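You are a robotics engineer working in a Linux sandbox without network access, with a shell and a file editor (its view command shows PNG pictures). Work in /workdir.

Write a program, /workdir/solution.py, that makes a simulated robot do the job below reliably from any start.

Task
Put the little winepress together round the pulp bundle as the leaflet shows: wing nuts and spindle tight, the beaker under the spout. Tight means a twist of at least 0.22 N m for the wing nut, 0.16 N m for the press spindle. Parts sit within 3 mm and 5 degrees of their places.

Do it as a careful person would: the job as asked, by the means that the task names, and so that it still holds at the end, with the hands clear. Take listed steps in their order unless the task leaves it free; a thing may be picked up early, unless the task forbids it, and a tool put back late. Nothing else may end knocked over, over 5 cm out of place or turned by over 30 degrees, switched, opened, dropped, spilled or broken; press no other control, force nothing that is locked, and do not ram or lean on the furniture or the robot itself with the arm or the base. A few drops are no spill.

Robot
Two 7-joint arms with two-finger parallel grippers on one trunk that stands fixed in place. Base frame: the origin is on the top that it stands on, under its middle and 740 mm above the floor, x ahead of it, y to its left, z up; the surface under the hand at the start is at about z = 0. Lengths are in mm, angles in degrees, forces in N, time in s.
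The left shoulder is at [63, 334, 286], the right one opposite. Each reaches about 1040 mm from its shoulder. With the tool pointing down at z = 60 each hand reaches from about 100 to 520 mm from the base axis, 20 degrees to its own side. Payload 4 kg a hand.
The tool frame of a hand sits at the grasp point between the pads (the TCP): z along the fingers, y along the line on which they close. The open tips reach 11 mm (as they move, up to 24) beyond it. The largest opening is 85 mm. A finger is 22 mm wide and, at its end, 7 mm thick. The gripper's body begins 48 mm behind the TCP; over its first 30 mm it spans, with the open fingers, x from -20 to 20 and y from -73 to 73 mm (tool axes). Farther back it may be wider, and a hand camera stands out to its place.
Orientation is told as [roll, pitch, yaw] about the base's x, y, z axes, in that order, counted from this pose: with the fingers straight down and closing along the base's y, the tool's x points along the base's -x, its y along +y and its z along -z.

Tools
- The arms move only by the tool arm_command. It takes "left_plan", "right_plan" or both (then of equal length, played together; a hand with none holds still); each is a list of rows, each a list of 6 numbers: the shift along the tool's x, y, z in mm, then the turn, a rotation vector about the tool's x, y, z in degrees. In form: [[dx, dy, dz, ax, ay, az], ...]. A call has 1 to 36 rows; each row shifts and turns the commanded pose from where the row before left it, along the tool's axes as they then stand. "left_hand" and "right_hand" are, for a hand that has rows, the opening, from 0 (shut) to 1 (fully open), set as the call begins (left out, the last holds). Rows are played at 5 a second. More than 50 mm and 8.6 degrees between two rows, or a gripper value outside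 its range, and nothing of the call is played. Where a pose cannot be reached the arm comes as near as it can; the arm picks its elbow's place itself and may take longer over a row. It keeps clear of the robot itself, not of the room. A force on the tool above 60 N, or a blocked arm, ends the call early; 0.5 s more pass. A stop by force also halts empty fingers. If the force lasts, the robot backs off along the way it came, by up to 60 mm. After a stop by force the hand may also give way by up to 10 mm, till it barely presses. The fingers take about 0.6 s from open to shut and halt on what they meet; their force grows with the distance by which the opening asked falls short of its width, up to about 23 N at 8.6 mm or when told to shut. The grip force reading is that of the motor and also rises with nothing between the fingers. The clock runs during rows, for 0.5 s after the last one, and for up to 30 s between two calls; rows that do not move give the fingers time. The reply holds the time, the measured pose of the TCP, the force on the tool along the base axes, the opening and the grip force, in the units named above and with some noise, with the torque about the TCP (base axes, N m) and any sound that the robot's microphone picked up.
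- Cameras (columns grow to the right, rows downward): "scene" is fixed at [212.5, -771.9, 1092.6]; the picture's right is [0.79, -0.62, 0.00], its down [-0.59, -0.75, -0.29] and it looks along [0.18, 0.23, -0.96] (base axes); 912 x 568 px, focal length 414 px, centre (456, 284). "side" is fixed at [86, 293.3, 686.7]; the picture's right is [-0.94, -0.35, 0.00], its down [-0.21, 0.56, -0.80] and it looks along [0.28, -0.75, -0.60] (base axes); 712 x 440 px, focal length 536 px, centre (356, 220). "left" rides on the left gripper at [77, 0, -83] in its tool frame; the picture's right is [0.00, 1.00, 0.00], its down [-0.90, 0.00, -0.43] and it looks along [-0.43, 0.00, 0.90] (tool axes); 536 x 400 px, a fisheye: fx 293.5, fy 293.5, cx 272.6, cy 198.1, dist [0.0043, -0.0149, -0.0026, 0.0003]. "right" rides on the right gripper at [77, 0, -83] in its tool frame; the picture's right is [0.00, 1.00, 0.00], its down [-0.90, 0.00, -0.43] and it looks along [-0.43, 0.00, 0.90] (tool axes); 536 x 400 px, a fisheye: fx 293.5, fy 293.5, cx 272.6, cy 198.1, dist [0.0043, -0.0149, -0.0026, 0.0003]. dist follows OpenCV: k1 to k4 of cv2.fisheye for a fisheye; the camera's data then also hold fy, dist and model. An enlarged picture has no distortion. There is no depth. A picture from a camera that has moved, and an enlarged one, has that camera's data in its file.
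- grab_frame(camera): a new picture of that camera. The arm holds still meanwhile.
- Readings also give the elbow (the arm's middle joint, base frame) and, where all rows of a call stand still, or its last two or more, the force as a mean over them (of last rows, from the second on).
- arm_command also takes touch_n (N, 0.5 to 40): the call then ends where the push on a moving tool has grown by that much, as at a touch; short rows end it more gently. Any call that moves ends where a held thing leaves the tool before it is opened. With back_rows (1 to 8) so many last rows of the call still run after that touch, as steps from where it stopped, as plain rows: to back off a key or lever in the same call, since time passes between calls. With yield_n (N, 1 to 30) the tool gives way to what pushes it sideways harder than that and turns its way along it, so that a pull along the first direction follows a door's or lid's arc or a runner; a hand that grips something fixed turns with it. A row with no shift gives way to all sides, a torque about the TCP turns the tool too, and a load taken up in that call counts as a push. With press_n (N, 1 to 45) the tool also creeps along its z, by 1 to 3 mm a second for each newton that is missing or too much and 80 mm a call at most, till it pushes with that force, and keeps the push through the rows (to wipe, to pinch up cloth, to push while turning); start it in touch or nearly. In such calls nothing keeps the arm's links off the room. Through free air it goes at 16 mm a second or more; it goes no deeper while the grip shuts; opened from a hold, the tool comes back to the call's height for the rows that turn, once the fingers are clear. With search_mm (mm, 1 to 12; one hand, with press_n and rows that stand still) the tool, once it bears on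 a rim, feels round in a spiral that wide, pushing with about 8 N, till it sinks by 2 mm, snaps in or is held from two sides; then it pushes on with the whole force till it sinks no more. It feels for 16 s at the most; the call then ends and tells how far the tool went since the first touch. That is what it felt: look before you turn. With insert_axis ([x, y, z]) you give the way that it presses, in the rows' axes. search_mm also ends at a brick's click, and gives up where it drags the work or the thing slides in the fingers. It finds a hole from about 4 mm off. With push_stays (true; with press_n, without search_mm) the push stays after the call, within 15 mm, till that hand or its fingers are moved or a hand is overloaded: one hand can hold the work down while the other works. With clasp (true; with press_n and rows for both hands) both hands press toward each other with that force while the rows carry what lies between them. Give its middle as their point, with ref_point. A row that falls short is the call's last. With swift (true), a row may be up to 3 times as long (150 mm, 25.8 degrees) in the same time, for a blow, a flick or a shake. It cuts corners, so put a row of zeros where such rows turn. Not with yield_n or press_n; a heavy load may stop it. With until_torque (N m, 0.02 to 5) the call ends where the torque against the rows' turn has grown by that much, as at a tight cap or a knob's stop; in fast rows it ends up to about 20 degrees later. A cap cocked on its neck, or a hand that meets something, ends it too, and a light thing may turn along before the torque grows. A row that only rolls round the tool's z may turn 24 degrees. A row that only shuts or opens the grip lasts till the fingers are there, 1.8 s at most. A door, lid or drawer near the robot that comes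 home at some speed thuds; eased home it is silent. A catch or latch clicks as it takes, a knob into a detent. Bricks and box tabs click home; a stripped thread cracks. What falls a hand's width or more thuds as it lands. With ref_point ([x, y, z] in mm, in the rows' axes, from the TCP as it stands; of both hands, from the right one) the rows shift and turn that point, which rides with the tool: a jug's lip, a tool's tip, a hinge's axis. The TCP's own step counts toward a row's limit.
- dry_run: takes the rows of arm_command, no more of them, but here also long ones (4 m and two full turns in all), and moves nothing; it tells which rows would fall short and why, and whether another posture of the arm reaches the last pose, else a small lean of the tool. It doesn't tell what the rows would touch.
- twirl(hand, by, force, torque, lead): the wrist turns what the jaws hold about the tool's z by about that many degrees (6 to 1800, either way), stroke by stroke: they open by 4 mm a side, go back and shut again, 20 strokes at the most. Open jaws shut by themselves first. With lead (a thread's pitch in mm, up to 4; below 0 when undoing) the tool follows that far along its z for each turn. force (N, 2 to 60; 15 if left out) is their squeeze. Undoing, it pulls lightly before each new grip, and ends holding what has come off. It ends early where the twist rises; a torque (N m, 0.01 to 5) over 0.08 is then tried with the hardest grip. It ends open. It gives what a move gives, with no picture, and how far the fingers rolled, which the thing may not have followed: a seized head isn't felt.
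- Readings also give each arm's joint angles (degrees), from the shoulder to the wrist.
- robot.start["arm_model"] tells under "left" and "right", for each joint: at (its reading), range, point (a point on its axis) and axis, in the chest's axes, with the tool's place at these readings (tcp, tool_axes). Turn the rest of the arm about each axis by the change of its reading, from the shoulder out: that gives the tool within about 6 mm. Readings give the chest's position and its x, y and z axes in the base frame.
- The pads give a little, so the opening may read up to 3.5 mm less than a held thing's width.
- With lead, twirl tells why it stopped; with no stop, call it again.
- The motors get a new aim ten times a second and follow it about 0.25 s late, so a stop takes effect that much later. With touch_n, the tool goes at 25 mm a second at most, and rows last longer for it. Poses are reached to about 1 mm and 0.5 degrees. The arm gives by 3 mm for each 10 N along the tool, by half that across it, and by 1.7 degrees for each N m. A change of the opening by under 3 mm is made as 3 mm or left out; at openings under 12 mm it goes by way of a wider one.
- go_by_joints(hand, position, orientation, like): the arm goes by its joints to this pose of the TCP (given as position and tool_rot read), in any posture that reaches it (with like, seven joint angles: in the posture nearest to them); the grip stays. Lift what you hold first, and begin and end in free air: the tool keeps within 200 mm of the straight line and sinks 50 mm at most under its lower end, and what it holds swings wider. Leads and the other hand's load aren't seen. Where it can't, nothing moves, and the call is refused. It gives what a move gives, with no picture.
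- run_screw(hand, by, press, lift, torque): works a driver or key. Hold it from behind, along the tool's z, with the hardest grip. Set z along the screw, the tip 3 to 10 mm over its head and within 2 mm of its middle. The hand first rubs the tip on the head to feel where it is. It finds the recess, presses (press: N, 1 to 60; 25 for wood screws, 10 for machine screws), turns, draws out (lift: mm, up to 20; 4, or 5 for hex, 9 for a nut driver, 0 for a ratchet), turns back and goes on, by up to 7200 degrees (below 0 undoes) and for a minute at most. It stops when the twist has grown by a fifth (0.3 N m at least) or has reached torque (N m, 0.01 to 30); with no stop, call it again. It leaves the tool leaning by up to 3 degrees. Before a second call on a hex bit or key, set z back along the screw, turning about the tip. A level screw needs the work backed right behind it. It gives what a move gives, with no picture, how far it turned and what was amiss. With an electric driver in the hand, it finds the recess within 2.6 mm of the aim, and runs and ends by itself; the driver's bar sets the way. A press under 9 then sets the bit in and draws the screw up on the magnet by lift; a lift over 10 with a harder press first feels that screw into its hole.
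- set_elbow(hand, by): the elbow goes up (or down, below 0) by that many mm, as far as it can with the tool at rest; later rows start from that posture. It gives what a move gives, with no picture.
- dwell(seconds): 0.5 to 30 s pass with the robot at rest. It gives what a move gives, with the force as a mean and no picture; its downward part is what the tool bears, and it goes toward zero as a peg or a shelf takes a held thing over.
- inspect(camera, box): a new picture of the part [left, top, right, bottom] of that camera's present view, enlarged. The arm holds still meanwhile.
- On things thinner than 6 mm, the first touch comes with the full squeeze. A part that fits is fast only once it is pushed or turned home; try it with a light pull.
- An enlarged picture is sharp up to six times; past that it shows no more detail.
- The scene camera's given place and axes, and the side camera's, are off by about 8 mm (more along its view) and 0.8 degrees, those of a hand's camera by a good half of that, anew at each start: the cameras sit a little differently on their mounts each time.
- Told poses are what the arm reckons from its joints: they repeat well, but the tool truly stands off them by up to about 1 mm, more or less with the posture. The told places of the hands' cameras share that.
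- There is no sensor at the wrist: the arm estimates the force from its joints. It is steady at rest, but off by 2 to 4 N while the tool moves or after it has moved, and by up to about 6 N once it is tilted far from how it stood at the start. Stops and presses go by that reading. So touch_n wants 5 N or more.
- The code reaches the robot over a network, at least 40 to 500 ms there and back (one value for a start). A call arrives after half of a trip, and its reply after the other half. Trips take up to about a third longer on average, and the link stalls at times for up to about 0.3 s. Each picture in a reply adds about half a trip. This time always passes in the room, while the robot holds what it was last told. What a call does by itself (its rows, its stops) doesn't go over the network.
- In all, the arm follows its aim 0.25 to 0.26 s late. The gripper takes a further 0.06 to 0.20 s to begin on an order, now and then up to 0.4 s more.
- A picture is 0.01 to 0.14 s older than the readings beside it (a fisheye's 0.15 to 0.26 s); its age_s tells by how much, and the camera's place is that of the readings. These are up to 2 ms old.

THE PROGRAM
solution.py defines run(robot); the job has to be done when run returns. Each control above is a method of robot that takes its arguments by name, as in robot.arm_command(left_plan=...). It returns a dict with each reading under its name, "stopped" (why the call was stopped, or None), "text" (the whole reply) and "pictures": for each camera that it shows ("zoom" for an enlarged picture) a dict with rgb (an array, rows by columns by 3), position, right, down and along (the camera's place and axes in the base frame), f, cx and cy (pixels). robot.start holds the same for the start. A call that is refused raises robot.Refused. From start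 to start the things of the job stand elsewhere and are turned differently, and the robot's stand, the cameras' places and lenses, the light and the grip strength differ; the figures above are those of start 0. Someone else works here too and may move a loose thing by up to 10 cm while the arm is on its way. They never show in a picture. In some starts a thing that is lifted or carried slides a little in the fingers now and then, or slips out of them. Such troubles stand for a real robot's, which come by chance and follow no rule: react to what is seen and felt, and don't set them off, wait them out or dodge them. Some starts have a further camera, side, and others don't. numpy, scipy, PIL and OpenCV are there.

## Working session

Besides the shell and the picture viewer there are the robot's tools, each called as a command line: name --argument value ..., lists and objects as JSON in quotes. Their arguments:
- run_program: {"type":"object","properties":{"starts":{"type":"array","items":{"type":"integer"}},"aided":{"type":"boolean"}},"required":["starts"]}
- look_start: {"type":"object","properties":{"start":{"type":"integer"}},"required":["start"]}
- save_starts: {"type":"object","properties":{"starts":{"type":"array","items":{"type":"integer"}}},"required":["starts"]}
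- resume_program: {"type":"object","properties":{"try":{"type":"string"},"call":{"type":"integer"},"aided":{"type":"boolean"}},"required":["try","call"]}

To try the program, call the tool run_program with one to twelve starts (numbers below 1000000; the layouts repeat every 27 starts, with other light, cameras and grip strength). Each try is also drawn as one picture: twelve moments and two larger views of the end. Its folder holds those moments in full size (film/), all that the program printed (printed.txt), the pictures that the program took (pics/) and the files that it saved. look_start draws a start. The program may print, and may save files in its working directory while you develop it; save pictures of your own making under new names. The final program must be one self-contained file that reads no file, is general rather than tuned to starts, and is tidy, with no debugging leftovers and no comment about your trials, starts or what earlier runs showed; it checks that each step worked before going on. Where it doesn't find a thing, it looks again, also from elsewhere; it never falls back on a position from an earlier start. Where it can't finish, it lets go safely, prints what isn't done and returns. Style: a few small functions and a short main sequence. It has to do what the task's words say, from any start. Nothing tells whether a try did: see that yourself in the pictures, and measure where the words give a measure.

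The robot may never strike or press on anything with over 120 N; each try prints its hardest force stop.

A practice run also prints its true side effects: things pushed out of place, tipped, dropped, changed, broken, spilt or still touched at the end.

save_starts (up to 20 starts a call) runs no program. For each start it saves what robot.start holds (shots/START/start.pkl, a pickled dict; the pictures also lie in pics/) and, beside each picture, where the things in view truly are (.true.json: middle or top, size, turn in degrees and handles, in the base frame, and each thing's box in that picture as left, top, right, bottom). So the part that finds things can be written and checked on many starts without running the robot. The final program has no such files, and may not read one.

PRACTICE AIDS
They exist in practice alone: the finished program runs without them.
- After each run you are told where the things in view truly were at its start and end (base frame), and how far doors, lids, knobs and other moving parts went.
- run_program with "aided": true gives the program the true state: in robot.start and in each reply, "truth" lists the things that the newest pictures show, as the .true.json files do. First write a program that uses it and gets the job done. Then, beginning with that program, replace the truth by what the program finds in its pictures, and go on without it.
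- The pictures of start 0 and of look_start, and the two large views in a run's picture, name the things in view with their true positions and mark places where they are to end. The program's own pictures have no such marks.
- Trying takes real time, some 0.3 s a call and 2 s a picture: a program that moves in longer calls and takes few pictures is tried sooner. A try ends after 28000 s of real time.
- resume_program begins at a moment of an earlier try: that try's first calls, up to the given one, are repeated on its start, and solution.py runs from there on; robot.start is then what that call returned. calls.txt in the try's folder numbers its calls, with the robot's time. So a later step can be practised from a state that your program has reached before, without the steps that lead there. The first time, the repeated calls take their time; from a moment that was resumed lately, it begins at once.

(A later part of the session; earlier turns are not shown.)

View /workdir/my/scenes0.png

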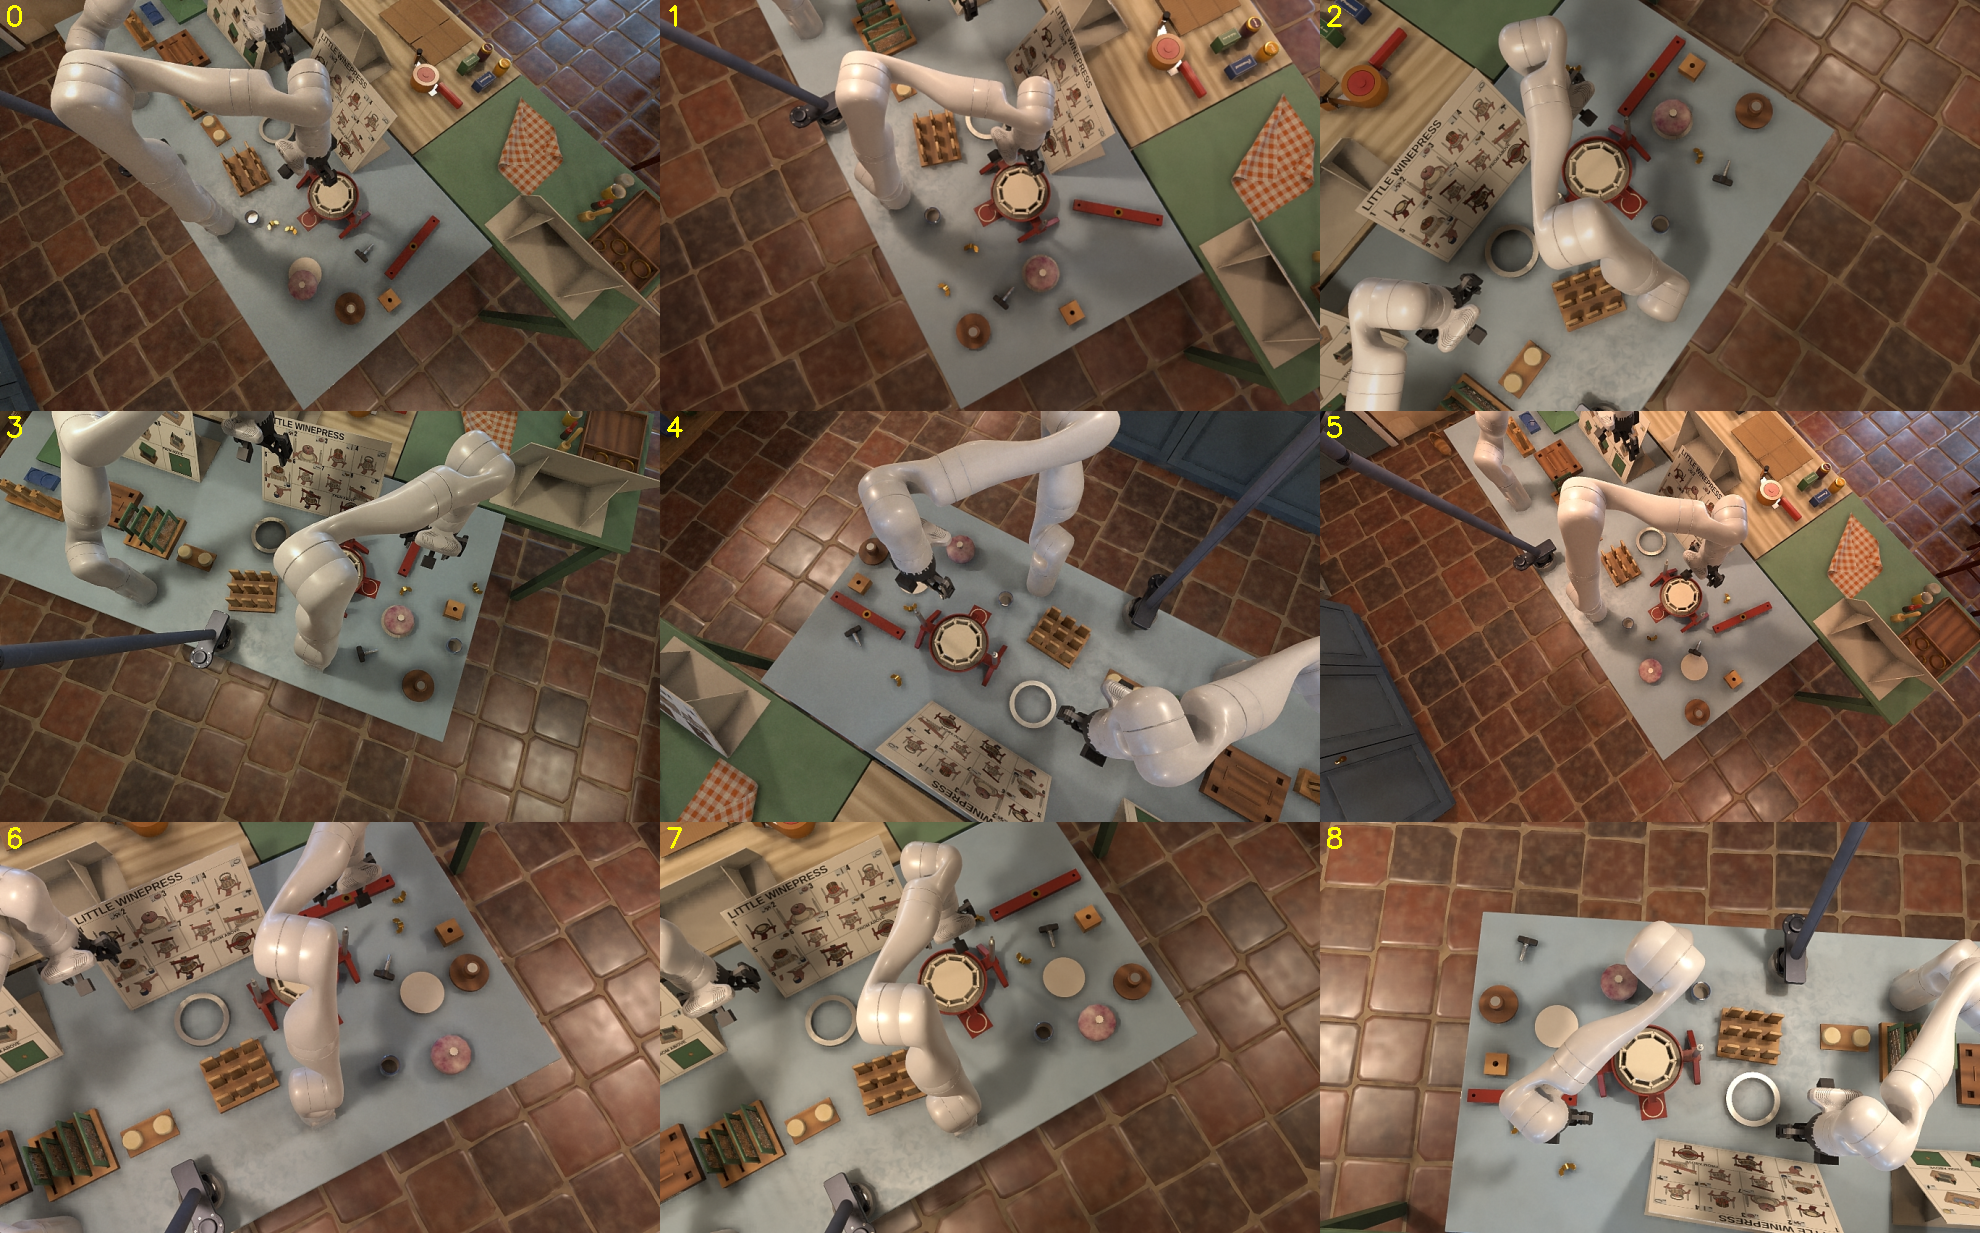

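View /workdir/my/scenes1.png

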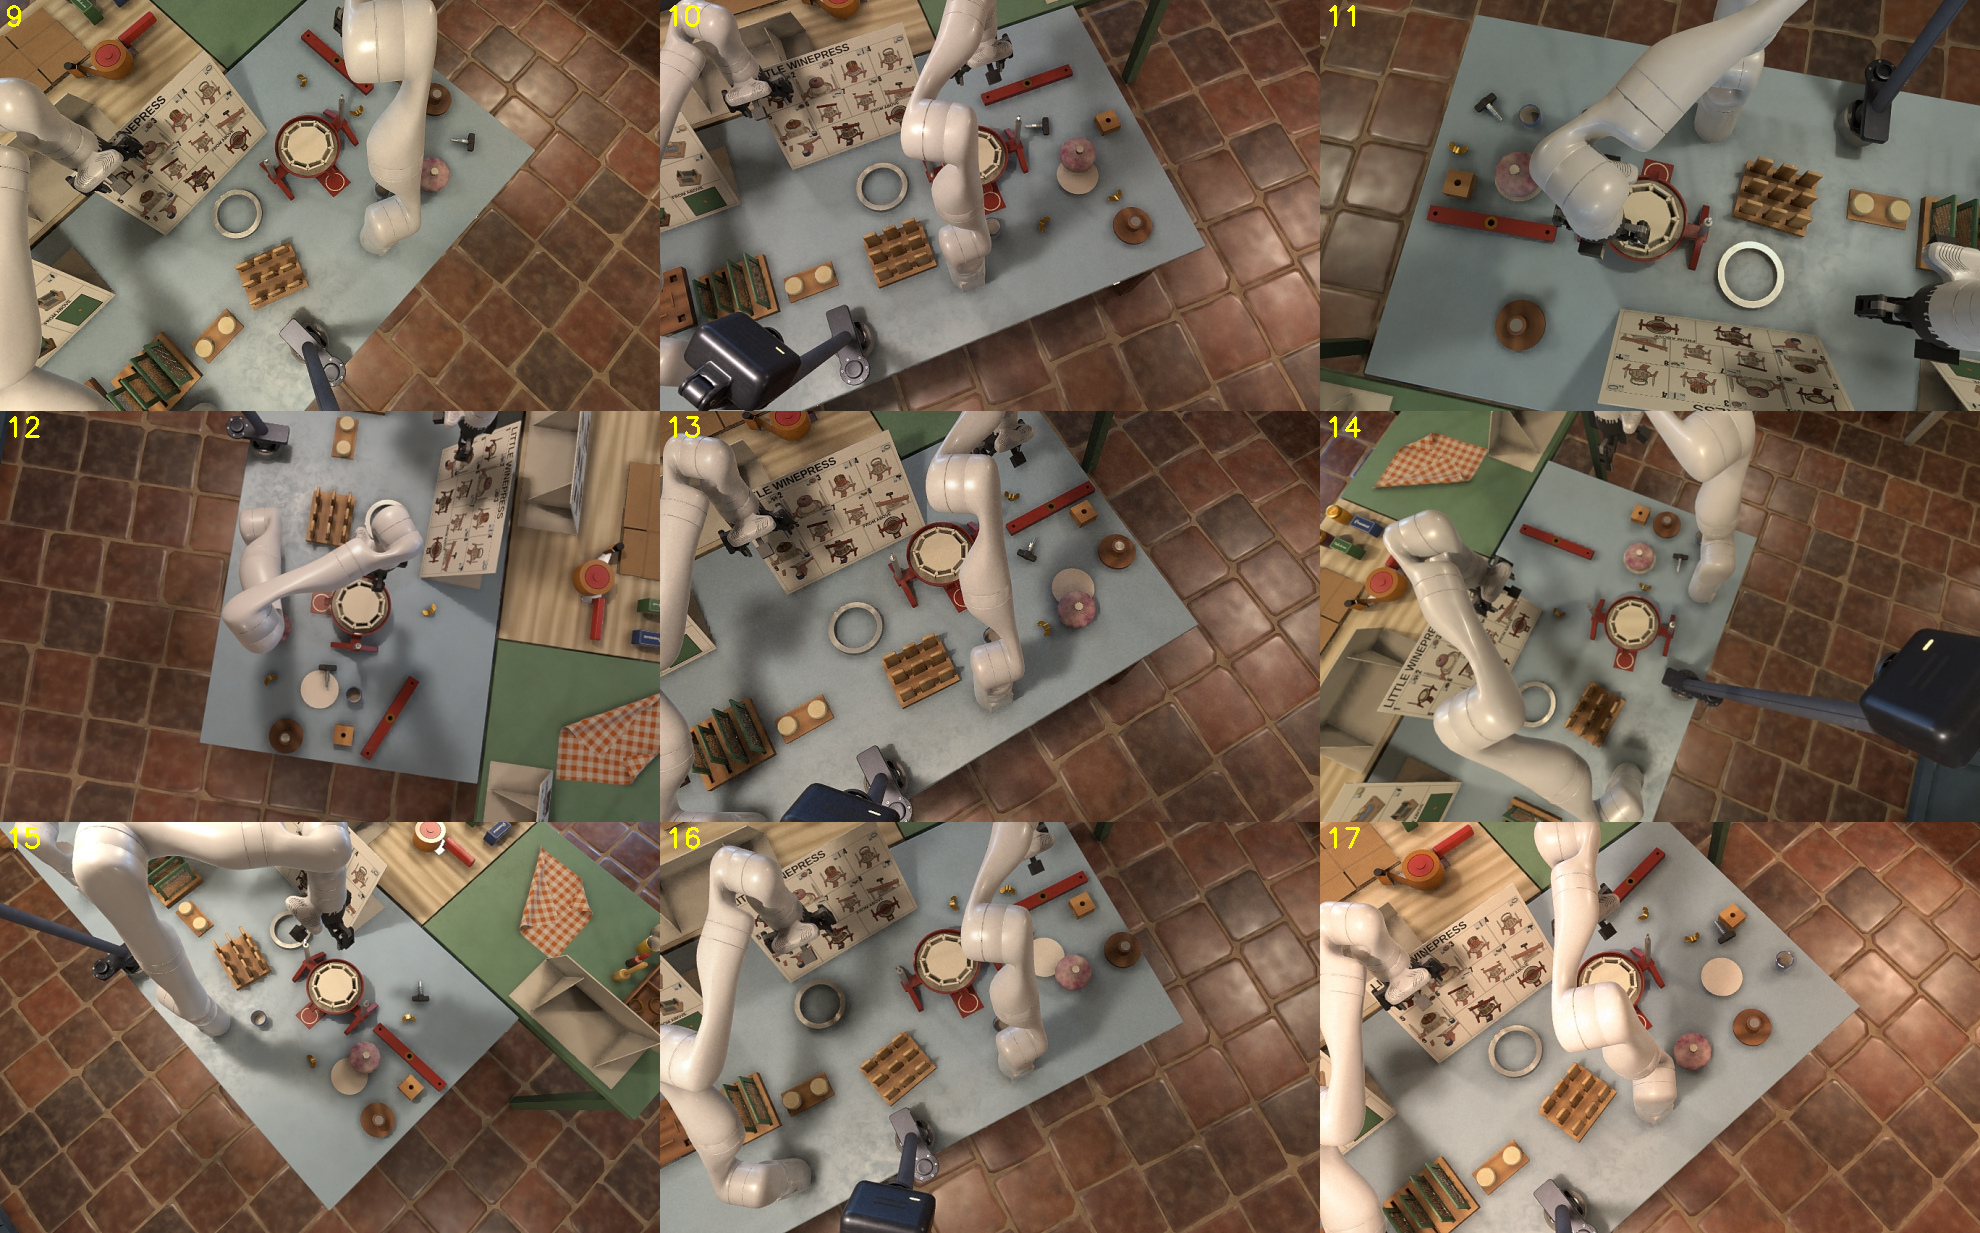

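View /workdir/my/scenes2.png

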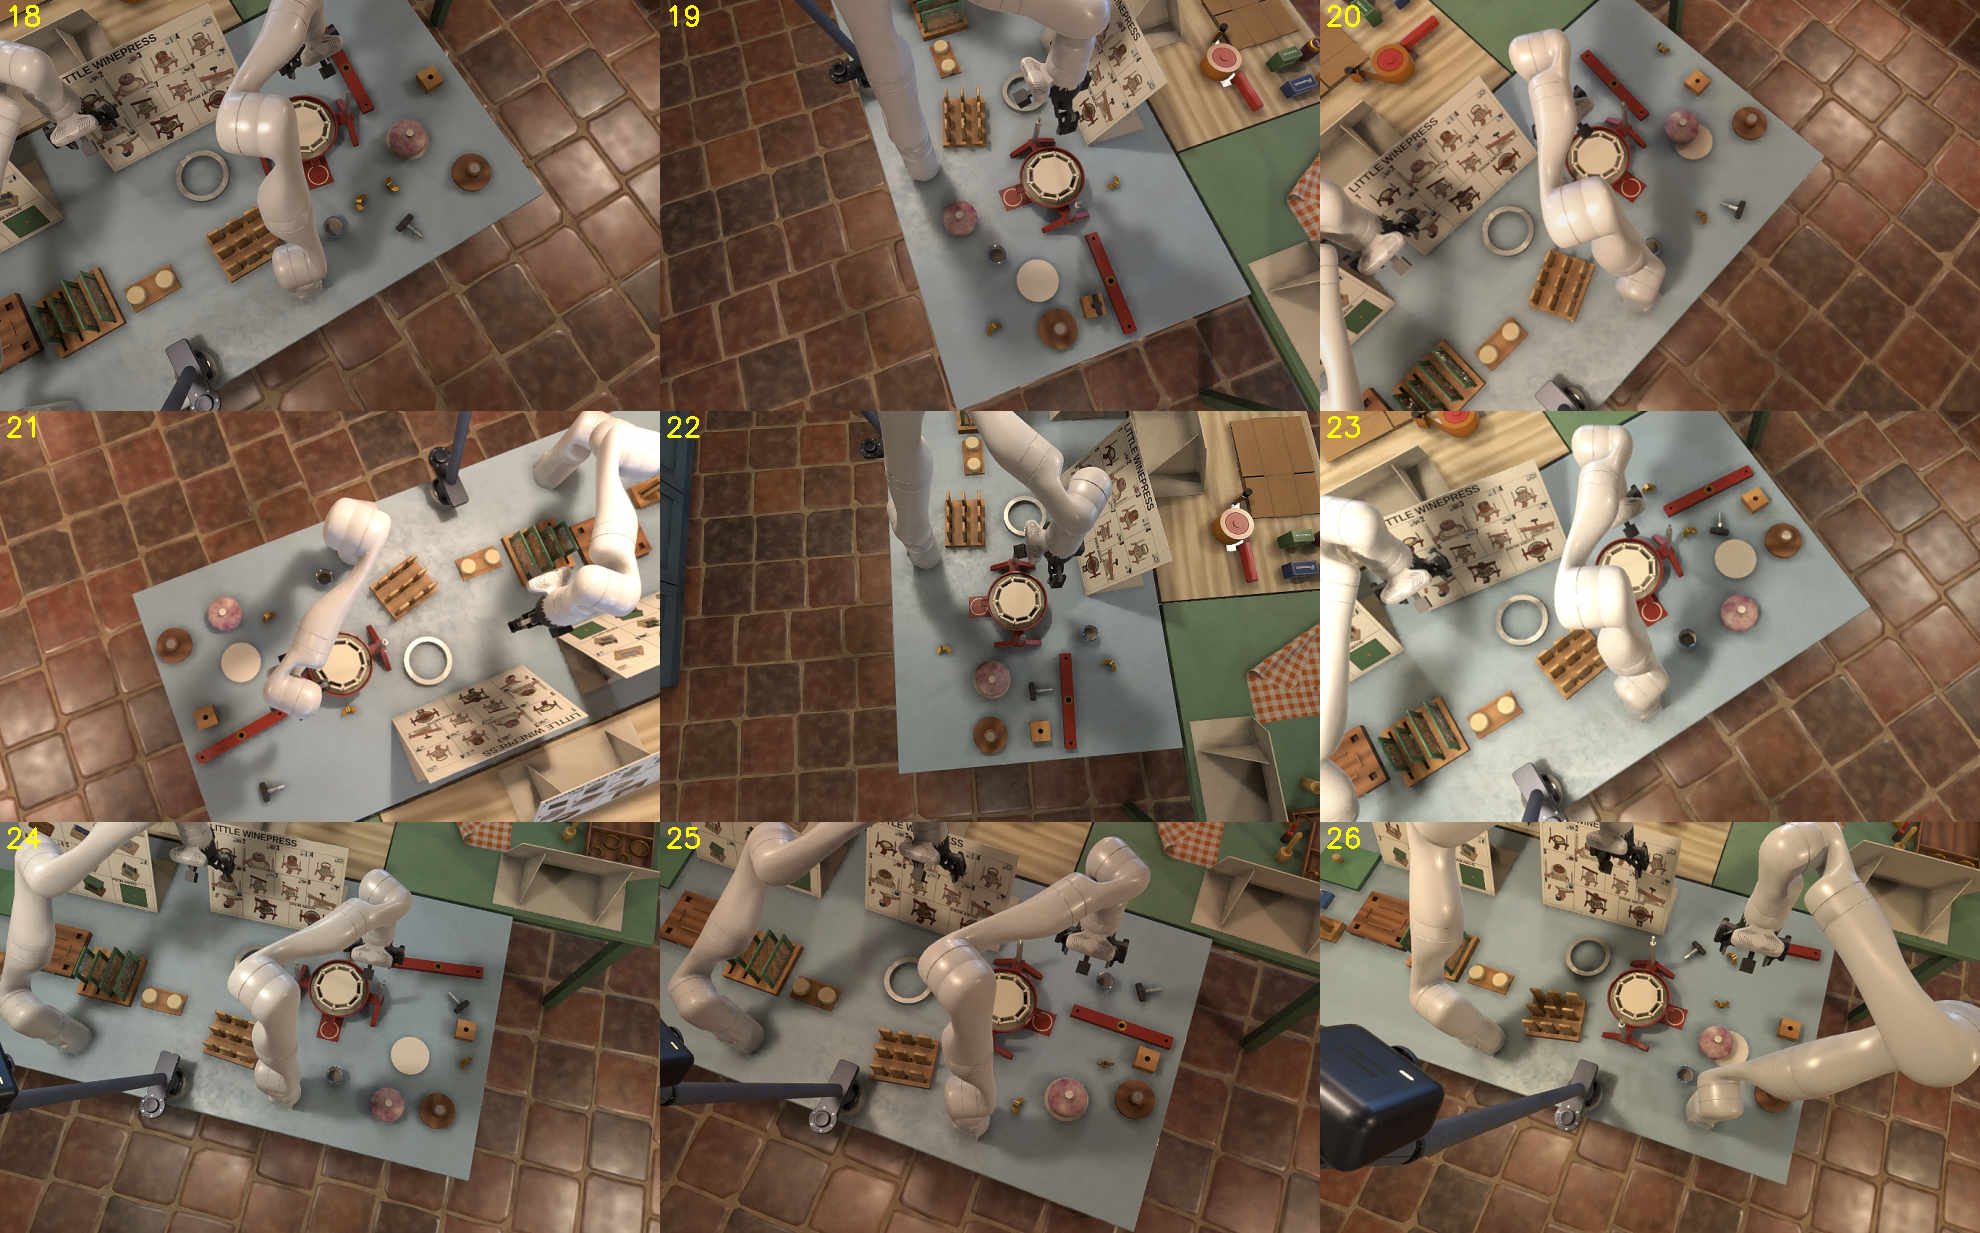

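```bash
cd /workdir; tail -n +127 all_truth.txt | sed -e 's/\[282.0, 34.0, 18.0\]//; s/\[50.0, 48.0, 38.0\]//; s/\[143.0, 143.0, 19.0\]//; s/\[101.0, 101.0, 55.0\]//; s/\[278.0, 242.0, 202.0\]//; s/\[46.0, 19.0, 23.0\]//; s/\[106.0, 106.0, 44.0\]//; s/\.0//g' | cut -c1-130
```

```text
--- 14 ['scene', 'right', 'left', 'side'] [543.2, -19.6, 294.5] [413, -471.4, 358.2] [-0, -0.1, 285.9] [  95.9   77.9 1116.6]
  staves 9 [229, 190, 52] -97 [34, 9, 94]
   crossbeam [607, -299, 9]  0 0 [0, 18] 
   juice beaker [127, -503, 19]  58 0 [0, 38] 
   steel hoop [423, 239, 10]  70 0 [0, 19] 
   tied pulp bundle [306, -355, 34]  -94 0 [6, 61] 
   winepress base [225, -90, 101]  -170 0 [0, 202] 
   wing nut [484, -64, 10]  -4 90 [0, 19] 
   wooden follower [265, -515, 22]  -85 0 [0, 45] 
--- 15 ['scene', 'right', 'left', 'side'] [453.5, -79.6, 314.5] [416.1, -488.7, 373.1] [-0, 0.2, 285.9] [ 150.4 -783.3 1149.4]
  staves 9 [259, -230, 52] -102 [34, 9, 94]
   crossbeam [436, -840, 9]  -87 0 [0, 18] 
   juice beaker [169, -425, 19]  -151 0 [0, 38] 
   steel hoop [454, -256, 10]  14 0 [0, 19] 
   tied pulp bundle [330, -746, 32]  -63 6 [-2, 66] 
   winepress base [385, -522, 101]  -89 0 [0, 202] 
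   wing nut [525, -752, 10]  -41 90 [0, 19] 
   wooden follower [226, -910, 22]  61 0 [0, 45] 
--- 16 ['scene', 'right', 'left', 'side'] [459.1, -22, 384.2] [435.2, -517.2, 346.3] [-0, 0, 285.8] [ -99.3 -180.1 1532.3]
  staves 9 [188, -39, 52] -77 [34, 9, 94]
   crossbeam [445, -625, 9]  -90 0 [0, 18] 
   juice beaker [163, -344, 19]  -151 0 [0, 38] 
   steel hoop [450, 75, 10]  6 0 [0, 19] 
   tied pulp bundle [203, -590, 31]  10 4 [-2, 63] 
   winepress base [354, -290, 101]  -89 0 [0, 202] 
   wing nut [510, -546, 10]  -124 90 [0, 19] 
   wooden follower [200, -750, 22]  -38 0 [0, 45] 
--- 17 ['scene', 'right', 'left', 'side'] [538.8, -69.7, 312.7] [394, -426.3, 378.7] [0.1, -0.2, 285.9] [-112.  -134.6 1460.1]
  staves 9 [190, -188, 52] -77 [34, 9, 94]
   crossbeam [598, -715, 9]  99 0 [0, 18] 
   juice beaker [121, -871, 19]  160 0 [0, 38] 
   steel hoop [404, -149, 10]  -97 0 [0, 19] 
   tied pulp bundle [96, -503, 28]  131 0 [0, 55] 
   winepress base [345, -449, 101]  -94 0 [0, 202] 
   wing nut [493, -677, 10]  116 90 [0, 19] 
   wooden follower [42, -675, 22]  -123 0 [0, 45] 
--- 18 ['scene', 'right', 'left', 'side'] [536.4, -86.1, 288] [433.5, -575.8, 307] [0.1, -0, 285.8] [-138.  -289.4 1462.7]
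  staves 9 [217, -248, 52] -89 [34, 9, 94]
   crossbeam [515, -728, 9]  -5 0 [0, 18] 
   juice beaker [140, -465, 19]  129 0 [0, 38] 
   steel hoop [439, -237, 10]  -169 0 [0, 19] 
   tied pulp bundle [249, -762, 34]  -91 0 [6, 61] 
   winepress base [375, -521, 101]  -100 0 [0, 202] 
   wing nut [165, -563, 10]  -47 90 [0, 19] 
   wooden follower [85, -860, 22]  -107 0 [0, 45] 
--- 19 ['scene', 'right', 'left', 'side'] [453.2, -78, 330] [372.1, -466.6, 351.2] [-0.2, -0, 285.7] [  95.4 -847.  1116.8]
  staves 9 [223, -235, 52] -108 [34, 9, 94]
   crossbeam [440, -836, 9]  -92 0 [0, 18] 
   juice beaker [173, -663, 19]  96 0 [0, 38] 
   steel hoop [438, -201, 10]  -11 0 [0, 19] 
   tied pulp bundle [111, -526, 28]  -140 0 [0, 55] 
   winepress base [366, -515, 101]  -89 0 [0, 202] 
   wing nut [96, -843, 10]  19 90 [0, 19] 
   wooden follower [256, -902, 22]  -91 0 [0, 45] 
--- 20 ['scene', 'right', 'left', 'side'] [458.7, -29, 389.3] [423.2, -462.5, 337] [-0, -0.1, 285.8] [ -55.7 -208.5 1478.8]
  staves 9 [232, -206, 52] -65 [34, 9, 94]
   crossbeam [548, -736, 9]  -6 0 [0, 18] 
   juice beaker [124, -444, 19]  -143 0 [0, 38] 
   steel hoop [446, -210, 10]  -161 0 [0, 19] 
   tied pulp bundle [303, -768, 33]  42 0 [6, 61] 
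   winepress base [376, -526, 101]  -84 0 [0, 202] 
   wing nut [526, -929, 10]  5 90 [0, 19] 
   wooden follower [169, -922, 22]  -2 0 [0, 45] 
--- 21 ['scene', 'right', 'left', 'side'] [455.1, -69.8, 384.2] [417.6, -625.9, 289] [-0.1, 0.1, 285.8] [ 460.1 -582.4 1557. ]
  staves 9 [228, -234, 52] -75 [34, 9, 94]
   crossbeam [452, -835, 9]  -83 0 [0, 18] 
   juice beaker [114, -444, 19]  67 0 [0, 38] 
   steel hoop [454, -253, 10]  11 0 [0, 19] 
   tied pulp bundle [104, -758, 28]  -165 0 [0, 55] 
   winepress base [344, -498, 101]  -88 0 [0, 202] 
   wing nut [160, -642, 10]  104 90 [0, 19] 
   wooden follower [135, -929, 22]  73 0 [0, 45] 
--- 22 ['scene', 'right', 'left', 'side'] [458.6, -36.1, 382.3] [400.2, -483.3, 288.1] [-0.1, -0.1, 285.7] [ 219.5 -754.  1145. ]
  staves 9 [194, -233, 52] -94 [34, 9, 94]
   crossbeam [463, -829, 9]  -94 0 [0, 18] 
   juice beaker [551, -634, 19]  18 0 [0, 38] 
   steel hoop [393, -227, 10]  -74 0 [0, 19] 
   tied pulp bundle [238, -748, 34]  -77 0 [6, 61] 
   winepress base [307, -520, 101]  -92 0 [0, 202] 
   wing nut [97, -645, 10]  -2 90 [0, 19] 
   wooden follower [220, -910, 22]  52 0 [0, 45] 
--- 23 ['scene', 'right', 'left', 'side'] [456.4, -59.1, 390.6] [404.4, -479, 306.3] [0.2, 0, 285.8] [-113.1 -244.6 1488. ]
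  staves 9 [246, -237, 52] -83 [34, 9, 94]
   crossbeam [467, -819, 9]  -95 0 [0, 18] 
   juice beaker [133, -519, 19]  -9 0 [0, 38] 
   steel hoop [420, -175, 10]  -1 0 [0, 19] 
   tied pulp bundle [117, -679, 28]  148 0 [0, 55] 
   winepress base [342, -486, 101]  -91 0 [0, 202] 
   wing nut [568, -678, 10]  -103 90 [0, 19] 
   wooden follower [226, -909, 22]  -120 0 [0, 45] 
--- 24 ['scene', 'right', 'left', 'side'] [543.1, -13, 301.9] [389.8, -492, 322.2] [-0.2, -0.1, 286] [-141.2 -503.  1514.8]
  staves 9 [171, -145, 52] -94 [34, 9, 94]
   crossbeam [554, -692, 9]  96 0 [0, 18] 
   juice beaker [137, -461, 19]  28 0 [0, 38] 
   steel hoop [418, -140, 10]  -88 0 [0, 19] 
   tied pulp bundle [92, -629, 28]  -46 0 [0, 55] 
   winepress base [363, -410, 101]  -90 0 [0, 202] 
   wing nut [530, -414, 10]  -154 90 [0, 19] 
   wooden follower [111, -775, 22]  -174 0 [0, 45] 
--- 25 ['scene', 'right', 'left', 'side'] [538.8, -67.6, 314.7] [413.6, -471.1, 386.3] [0.1, 0, 285.9] [-163.  -471.6 1479.3]
  staves 9 [146, -105, 52] -80 [34, 9, 94]
   crossbeam [438, -622, 9]  -90 0 [0, 18] 
   juice beaker [543, -541, 19]  159 0 [0, 38] 
   steel hoop [364, -26, 10]  -74 0 [0, 19] 
   tied pulp bundle [196, -543, 34]  -120 0 [6, 61] 
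   winepress base [380, -326, 101]  0 0 [0, 202] 
   wing nut [136, -429, 10]  -8 90 [0, 19] 
   wooden follower [257, -711, 22]  98 0 [0, 45] 
--- 26 ['scene', 'right', 'left', 'side'] [539.8, 65.8, 292] [356.7, -289.4, 367.9] [0, -0, 285.8] [ -96.2 -209.4 1118. ]
  staves 9 [185, 163, 52] -79 [34, 9, 94]
   crossbeam [635, -414, 9]  -85 0 [0, 18] 
   juice beaker [137, -255, 19]  -20 0 [0, 38] 
   steel hoop [407, 147, 10]  -160 0 [0, 19] 
   tied pulp bundle [257, -313, 33]  98 0 [6, 61] 
   winepress base [305, -86, 101]  -1 0 [0, 202] 
   wing nut [386, -298, 10]  103 90 [0, 19] 
   wooden follower [167, -510, 22]  -66 0 [0, 45] 
```

```bash
cd /workdir; cat > solution.py <<'EOF'
import numpy as np, pickle, json
from scipy.spatial.transform import Rotation as Rot
R0 = np.diag([-1.,1,-1])
def rotm(rpy): return Rot.from_euler('xyz', rpy, degrees=True).as_matrix() @ R0
class A:
    def __init__(s, robot):
        s.r=robot; s.last=robot.start
        s.p={h:np.array(robot.start[h+'_position']) for h in ('left','right')}
        s.R={h:rotm(robot.start[h+'_tool_rot']) for h in ('left','right')}
    def go(s,h,p,rpy,**k):
        p=np.array(p,float); R=rotm(rpy)
        rv=Rot.from_matrix(s.R[h].T@R).as_rotvec()
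        n=int(max(1,np.ceil(np.linalg.norm(p-s.p[h])/45),np.ceil(np.degrees(np.linalg.norm(rv))/8)))
        rows=[];Rc=s.R[h]
        for i in range(n):
            rows.append([*(Rc.T@(p-s.p[h])/n),*np.degrees(rv/n)]); Rc=Rc@Rot.from_rotvec(rv/n).as_matrix()
        rows=[[float(x) for x in r] for r in rows]
        for i in range(0,n,36):
            s.last=s.r.arm_command(**{h+'_plan':rows[i:i+36]},**k)
        s.p[h]=p;s.R[h]=R
        print(s.last['text'], list(s.last['pictures']))
def run(robot):
    print([x for x in dir(robot) if not x.startswith('_')])
    print(json.dumps(robot.start.get('truth')))
    a=A(robot)
    a.go('left',[450,150,400],[0,0,0])
    a.go('right',[400,-270,330],[0,-30,0])
    r=robot.grab_frame(camera='right')
    print(r['text'])
    r=robot.inspect(camera='right',box=[130,0,410,230])
    print(r['text'], {k:(v if k!='rgb' else v.shape) for k,v in r['pictures']['zoom'].items()})
    r=robot.inspect(camera='side',box=[0,90,280,400])
    r=robot.inspect(camera='side',box=[250,100,430,300])
    r=robot.inspect(camera='side',box=[340,120,520,320])
    r=robot.grab_frame(camera='scene')
EOF
```

```text
(no output)
```

run_program --starts '[0]' --aided true

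```text
start 0: the program ran to its end; ended at 6 s after 8 calls; force stops 0; side effects: none; picture: runs/003_start0/film.png
truly, at the start (base frame, mm): winepress base middle [409.0, -510.0, 101.0], turned -87.0 degrees; oak stave middle [201.0, -160.0, 52.0], turned -98.0 degrees; oak stave middle [194.0, -212.0, 52.0], turned -98.0 degrees; oak stave middle [188.0, -263.0, 52.0], turned -98.0 degrees; oak stave middle [249.0, -167.0, 52.0], turned -98.0 degrees; oak stave middle [242.0, -218.0, 52.0], turned -98.0 degrees; oak stave middle [235.0, -270.0, 52.0], turned -98.0 degrees; oak stave middle [297.0, -173.0, 52.0], turned -98.0 degrees; oak stave middle [290.0, -225.0, 52.0], turned -98.0 degrees; oak stave middle [283.0, -276.0, 52.0], turned -98.0 degrees; tied pulp bundle middle [165.0, -692.0, 33.0], turned 40.0 degrees; steel hoop middle [440.0, -134.0, 10.0], turned -72.0 degrees; wooden follower middle [246.0, -850.0, 22.0], turned -82.0 degrees; crossbeam middle [555.0, -824.0, 9.0], turned -169.0 degrees; juice beaker middle [159.0, -390.0, 19.0], turned -33.0 degrees; wing nut middle [245.0, -508.0, 10.0], turned -59.0 degrees
truly, at the end (base frame, mm): winepress base middle [409.0, -510.0, 101.0], turned -87.0 degrees; oak stave middle [201.0, -160.0, 52.0], turned -98.0 degrees; oak stave middle [194.0, -212.0, 52.0], turned -98.0 degrees; oak stave middle [188.0, -263.0, 52.0], turned -98.0 degrees; oak stave middle [249.0, -167.0, 52.0], turned -98.0 degrees; oak stave middle [242.0, -218.0, 52.0], turned -98.0 degrees; oak stave middle [235.0, -270.0, 52.0], turned -98.0 degrees; oak stave middle [297.0, -173.0, 52.0], turned -98.0 degrees; oak stave middle [290.0, -225.0, 52.0], turned -98.0 degrees; oak stave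 middle [283.0, -276.0, 52.0], turned -98.0 degrees; tied pulp bundle middle [165.0, -692.0, 33.0], turned 40.0 degrees; steel hoop middle [440.0, -134.0, 10.0], turned -72.0 degrees; wooden follower middle [246.0, -850.0, 22.0], turned -82.0 degrees; crossbeam middle [555.0, -824.0, 9.0], turned -169.0 degrees; juice beaker middle [159.0, -390.0, 19.0], turned -33.0 degrees; wing nut middle [245.0, -508.0, 10.0], turned -59.0 degrees
0, "foot_top_z": [6.0, 61.0]}, {"name": "steel hoop", "centre": [440.0, -134.0, 10.0], "size": [143.0, 143.0, 19.0], "yaw": -72.0, "tilt": 0, "foot_top_z": [0.0, 19.0]}, {"name": "wooden follower", "centre": [246.0, -850.0, 22.0], "size": [106.0, 106.0, 44.0], "yaw": -82.0, "tilt": 0, "foot_top_z": [0.0, 45.0]}, {"name": "crossbeam", "centre": [555.0, -824.0, 9.0], "size": [282.0, 34.0, 18.0], "yaw": -169.0, "tilt": 0, "foot_top_z": [0.0, 18.0]}, {"name": "juice beaker", "centre": [159.0, -390.0, 19.0], "size": [50.0, 48.0, 38.0], "yaw": -33.0, "tilt": 0, "foot_top_z": [0.0, 38.0]}, {"name": "wing nut", "centre": [245.0, -508.0, 10.0], "size": [46.0, 19.0, 23.0], "yaw": -59.0, "tilt": 90, "foot_top_z": [0.0, 19.0]}]
time: 2.1
left_position: [449.3, 150.2, 399.6]
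left_tool_rot: [-0.2, -0.1, 0.0]
left_force: [1.7, -1.4, 0.1]
left_torque: [0.27, 0.38, -0.06]
left_grip_width: 85.1
left_grip_force: 0.0
left_joint angles: [10.9, 17.0, -20.0, 70.4, 5.6, 93.4, 150.3]
left_elbow: [180.0, 312.9, 689.0]
right_position: [381.1, -497.5, 354.4]
right_tool_rot: [0.1, 0.0, 0.0]
right_force: [0.5, -0.1, -0.1]
right_torque: [0.05, 0.09, 0.04]
right_grip_width: 85.1
right_grip_force: 0.0
right_joint angles: [0.3, 7.0, 32.5, 91.2, -3.8, 83.0, -147.5]
right_elbow: [115.1, -336.2, 702.9]
left joints allow a turn about the tool's z of: [30.0, -340.0]
chest position: [0.0, 0.1, 285.7]
chest axes: [[1.0, 0.0001, 0.0], [-0.0001, 1.0, 0.0], [0.0, 0.0, 1.0]] []
time: 4.5
left_position: [450.0, 149.8, 399.9]
left_tool_rot: [0.0, 0.0, 0.0]
left_force: [1.5, -1.4, 0.4]
left_torque: [0.46, 0.29, -0.03]
left_grip_width: 85.1
left_grip_force: 0.1
left_joint angles: [11.2, 17.2, -19.9, 70.0, 5.8, 93.7, 150.1]
left_elbow: [181.1, 311.9, 688.1]
right_position: [400.2, -270.7, 329.2]
right_tool_rot: [-0.1, -29.7, -0.1]
right_force: [-0.4, -1.0, 1.0]
right_torque: [0.05, 0.12, 0.2]
right_grip_width: 85.1
right_grip_force: 0.0
right_joint angles: [-34.9, -18.4, -35.8, 121.0, -13.3, 44.7, -175.4]
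right_elbow: [-55.0, -258.0, 684.0]
right joints allow a turn about the tool's z of: [70.0, -360.0]
chest position: [0.0, 0.1, 285.7]
chest axes: [[1.0, 0.0, 0.0], [0.0, 1.0, 0.0], [0.0, 0.0, 1.0]] []
taken
1.44 times; it has an f, cx and cy of its own {'position': array([ 292.3, -270.1,  363.9]), 'right': array([-0.002 ,  1.    ,  0.0015]), 'down': array([ 0.5694, -0.    ,  0.8221]), 'along': array([ 0.8221,  0.0026, -0.5693]), 'f': 424.1, 'cx': 273.9, 'cy': 433.0, 'age_s': 0.235, 'rgb': (536, 536, 3)}
```

```bash
cd /workdir; ls -R runs/003_start0; head -c 600 runs/003_start0/printed.txt; cat runs/003_start0/calls.txt; ls runs
```

```text
runs/003_start0:
calls.txt
film
film.png
pics
printed.txt
solution.py

runs/003_start0/film:
00_0s.png
01_0s.png
02_5s.png
03_5s.png
04_5s.png
05_5s.png
06_6s.png
07_6s.png
08_6s.png
09_6s.png
10_6s.png
11_6s.png

runs/003_start0/pics:
000_left.json
000_left.png
000_right.json
000_right.png
000_scene.json
000_scene.png
000_side.json
000_side.png
003_right.json
003_right.png
004_zoom.json
004_zoom.png
006_zoom.json
006_zoom.png
007_zoom.json
007_zoom.png
008_zoom.json
008_zoom.png
009_scene.json
009_scene.png
['Refused', 'start']
[{"name": "winepress base", "centre": [409.0, -510.0, 101.0], "size": [278.0, 242.0, 202.0], "yaw": -87.0, "tilt": 0, "foot_top_z": [0.0, 202.0]}, {"name": "oak stave", "centre": [201.0, -160.0, 52.0], "size": [34.0, 9.0, 94.0], "yaw": -98.0, "tilt": 0, "foot_top_z": [5.0, 99.0]}, {"name": "oak stave", "centre": [194.0, -212.0, 52.0], "size": [34.0, 9.0, 94.0], "yaw": -98.0, "tilt": 0, "foot_top_z": [5.0, 99.0]}, {"name": "oak stave", "centre": [188.0, -263.0, 52.0], "size": [34.0, 9.0, 94.0], "yaw": -98.0, "tilt": 0, "foot_top_z": [5.0, 99.0]}, {"name": "oak stave", "cent1 2.1 s arm_command
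2 4.5 s arm_command
3 4.8 s grab_frame
4 5.0 s inspect
5 5.3 s inspect
6 5.6 s inspect
7 5.9 s inspect
8 6.2 s grab_frame
003_start0
```

View /workdir/runs/003_start0/pics/004_zoom.png

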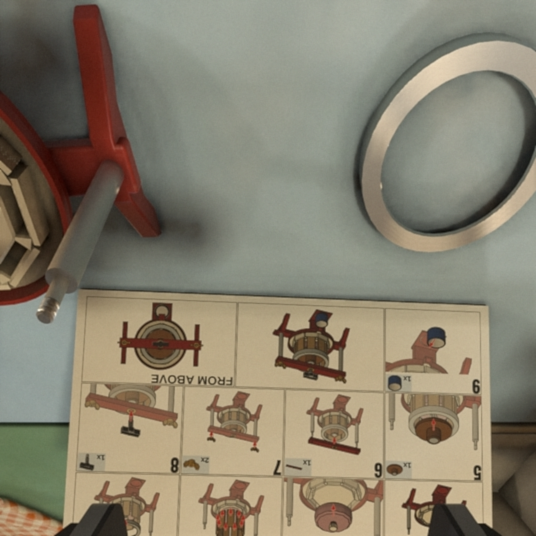

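View /workdir/runs/003_start0/pics/006_zoom.png

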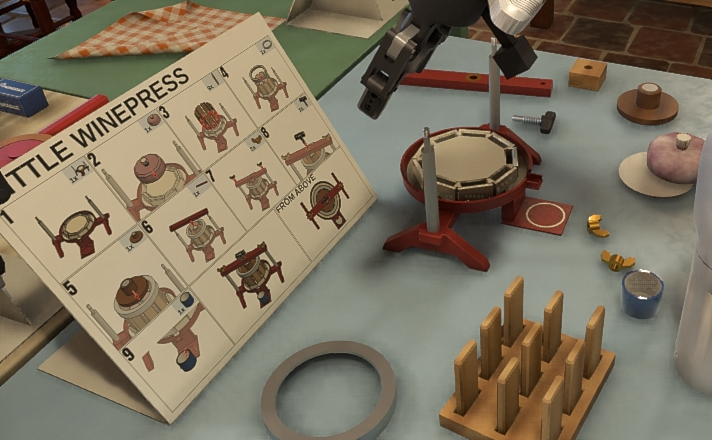

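View /workdir/runs/003_start0/pics/007_zoom.png

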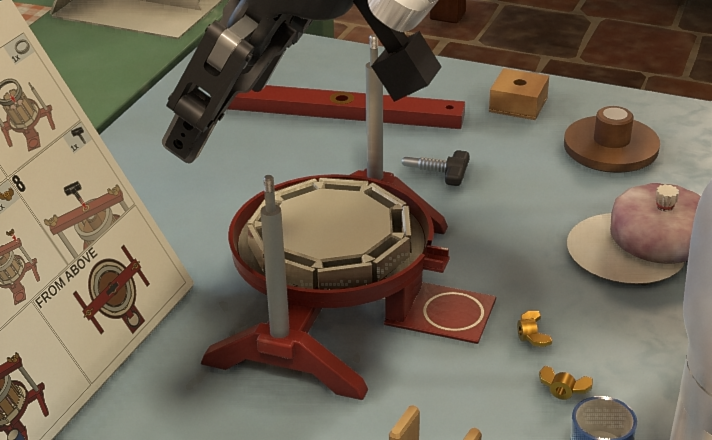

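View /workdir/runs/003_start0/film.png

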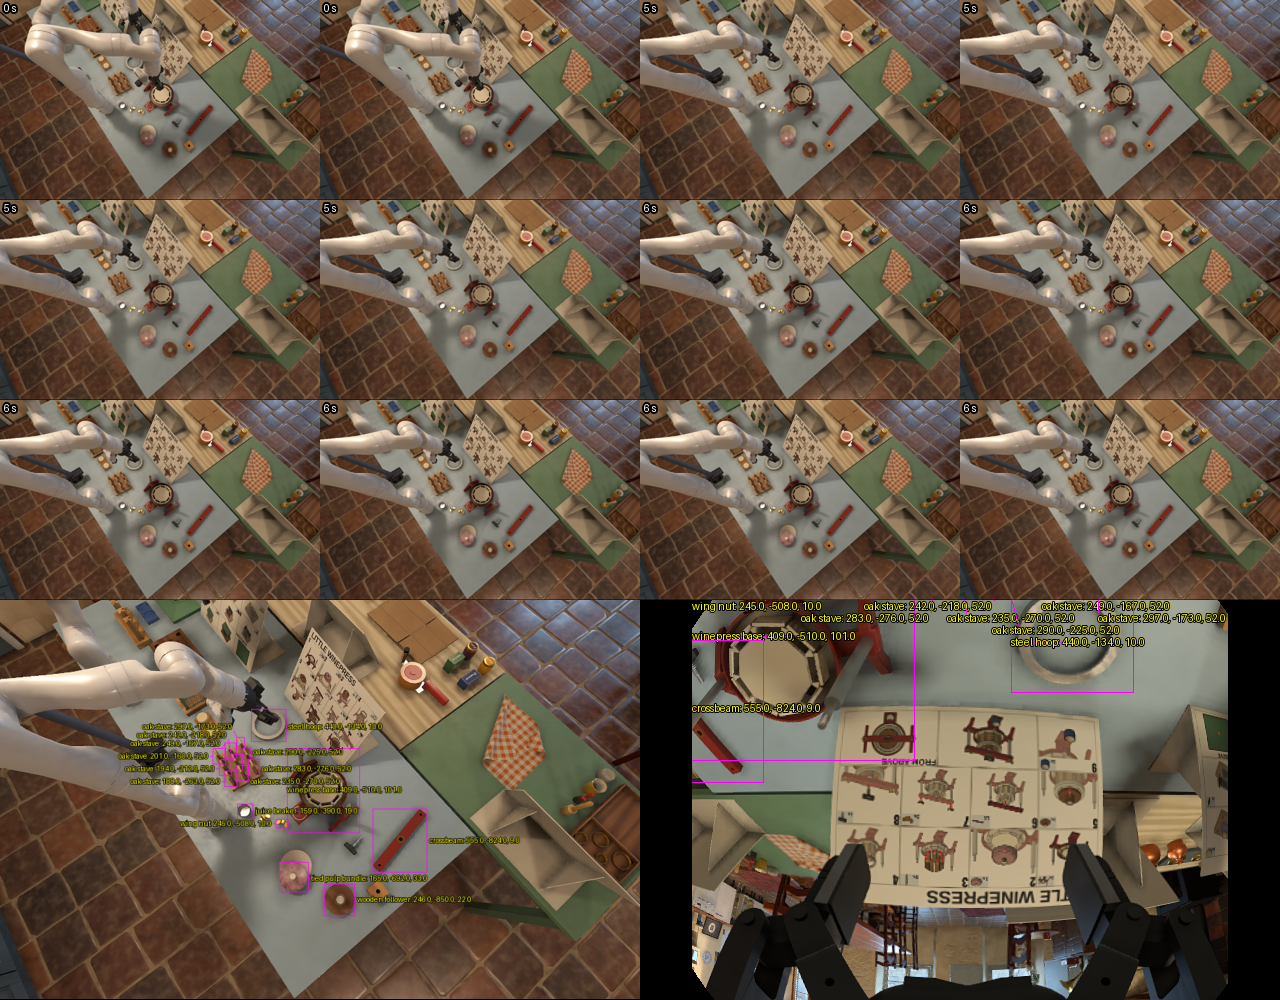

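```bash
cd /workdir; python3 - <<'EOF'
s=open('solution.py').read()
s=s[:s.index('def run(robot)')].replace("print(s.last['text'], list(s.last['pictures']))","print(s.last[h+'_position'],s.last[h+'_tool_rot'],s.last['stopped'])")
open('lib0.py','w').write(s)
s+='''
def run(robot):
    a=A(robot)
    a.go('left',[450,150,400],[0,0,0])
    a.go('right',[430,-250,370],[0,-15,0])
    r=robot.grab_frame(camera='right')
    for y in (130,190,250):
      for x in (150,230,310):
        r=robot.inspect(camera='right',box=[x,y,x+100,y+80])
    a.go('right',[430,-510,330],[0,0,0])
    r=robot.grab_frame(camera='right')
    for b in ([200,0,350,130],[200,70,350,200],[130,70,230,170],[320,70,420,170]):
        r=robot.inspect(camera='right',box=b)
    for b in ([375,155,455,215],[390,220,470,320],[430,130,520,240],[290,170,400,250],[300,280,440,420]):
        r=robot.inspect(camera='side',box=b)
'''
open('solution.py','w').write(s)
EOF
```

```text
(no output)
```

run_program --starts '[0]'

```text
start 0: the program ran to its end; ended at 17 s after 23 calls; force stops 0; side effects: none; picture: runs/004_start0/film.png
truly, at the start (base frame, mm): winepress base middle [409.0, -510.0, 101.0], turned -87.0 degrees; oak stave middle [201.0, -160.0, 52.0], turned -98.0 degrees; oak stave middle [194.0, -212.0, 52.0], turned -98.0 degrees; oak stave middle [188.0, -263.0, 52.0], turned -98.0 degrees; oak stave middle [249.0, -167.0, 52.0], turned -98.0 degrees; oak stave middle [242.0, -218.0, 52.0], turned -98.0 degrees; oak stave middle [235.0, -270.0, 52.0], turned -98.0 degrees; oak stave middle [297.0, -173.0, 52.0], turned -98.0 degrees; oak stave middle [290.0, -225.0, 52.0], turned -98.0 degrees; oak stave middle [283.0, -276.0, 52.0], turned -98.0 degrees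; tied pulp bundle middle [165.0, -692.0, 33.0], turned 40.0 degrees; steel hoop middle [440.0, -134.0, 10.0], turned -72.0 degrees; wooden follower middle [246.0, -850.0, 22.0], turned -82.0 degrees; crossbeam middle [555.0, -824.0, 9.0], turned -169.0 degrees; juice beaker middle [159.0, -390.0, 19.0], turned -33.0 degrees; wing nut middle [245.0, -508.0, 10.0], turned -59.0 degrees
truly, at the end (base frame, mm): winepress base middle [409.0, -510.0, 101.0], turned -87.0 degrees; oak stave middle [201.0, -160.0, 52.0], turned -98.0 degrees; oak stave middle [194.0, -212.0, 52.0], turned -98.0 degrees; oak stave middle [188.0, -263.0, 52.0], turned -98.0 degrees; oak stave middle [249.0, -167.0, 52.0], turned -98.0 degrees; oak stave middle [242.0, -218.0, 52.0], turned -98.0 degrees; oak stave middle [235.0, -270.0, 52.0], turned -98.0 degrees; oak stave middle [297.0, -173.0, 52.0], turned -98.0 degrees; oak stave middle [290.0, -225.0, 52.0], turned -98.0 degrees; oak stave middle [283.0, -276.0, 52.0], turned -98.0 degrees; tied pulp bundle middle [165.0, -692.0, 33.0], turned 40.0 degrees; steel hoop middle [440.0, -134.0, 10.0], turned -72.0 degrees; wooden follower middle [246.0, -850.0, 22.0], turned -82.0 degrees; crossbeam middle [555.0, -824.0, 9.0], turned -169.0 degrees; juice beaker middle [159.0, -390.0, 19.0], turned -33.0 degrees; wing nut middle [245.0, -508.0, 10.0], turned -59.0 degrees
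[450.2, 149.4, 399.2] [0.0, 0.0, 0.0] None
[430.6, -250.7, 370.0] [-0.1, -15.1, 0.0] None
[430.3, -510.0, 330.2] [0.1, -0.1, 0.2] None
```

```bash
cd /workdir; ls runs/004_start0/pics | grep png | tr '\n' ' '; cat > mont.py <<'EOF'
import sys,cv2,numpy as np
def mont(out,files,cols=3,w=None,rot=False):
    ims=[cv2.imread(f) if isinstance(f,str) else f for f in files]
    if rot: ims=[i[::-1,::-1].copy() for i in ims]
    w=w or max(i.shape[1] for i in ims)
    ims=[cv2.resize(i,(w,int(i.shape[0]*w/i.shape[1])),interpolation=cv2.INTER_AREA if i.shape[1]>w else cv2.INTER_CUBIC) for i in ims]
    for i,f in zip(ims,files):
        if isinstance(f,str): cv2.putText(i,f.split('/')[-1][:-4],(3,14),0,0.45,(0,255,255),1)
    h=max(i.shape[0] for i in ims)
    ims=[np.pad(i,((0,h-i.shape[0]),(0,0),(0,0))) for i in ims]
    while len(ims)%cols: ims.append(ims[0]*0)
    cv2.imwrite(out,np.vstack([np.hstack(ims[i:i+cols]) for i in range(0,len(ims),cols)]))
if __name__=='__main__':
    mont(sys.argv[1],sys.argv[4:],int(sys.argv[2]),int(sys.argv[3]) or None)
EOF
python3 -c "
from mont import *
import glob
f=sorted(glob.glob('runs/004_start0/pics/*zoom.png'))
mont('my/a.png',f[:9][::-1],3,rot=True)
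mont('my/b.png',f[9:13],2)
mont('my/c.png',f[13:],3,600)
"
```

```text
000_left.png 000_right.png 000_scene.png 000_side.png 004_right.png 005_zoom.png 006_zoom.png 007_zoom.png 008_zoom.png 009_zoom.png 010_zoom.png 011_zoom.png 012_zoom.png 013_zoom.png 016_right.png 017_zoom.png 018_zoom.png 019_zoom.png 020_zoom.png 021_zoom.png 022_zoom.png 023_zoom.png 024_zoom.png 025_zoom.png 
```

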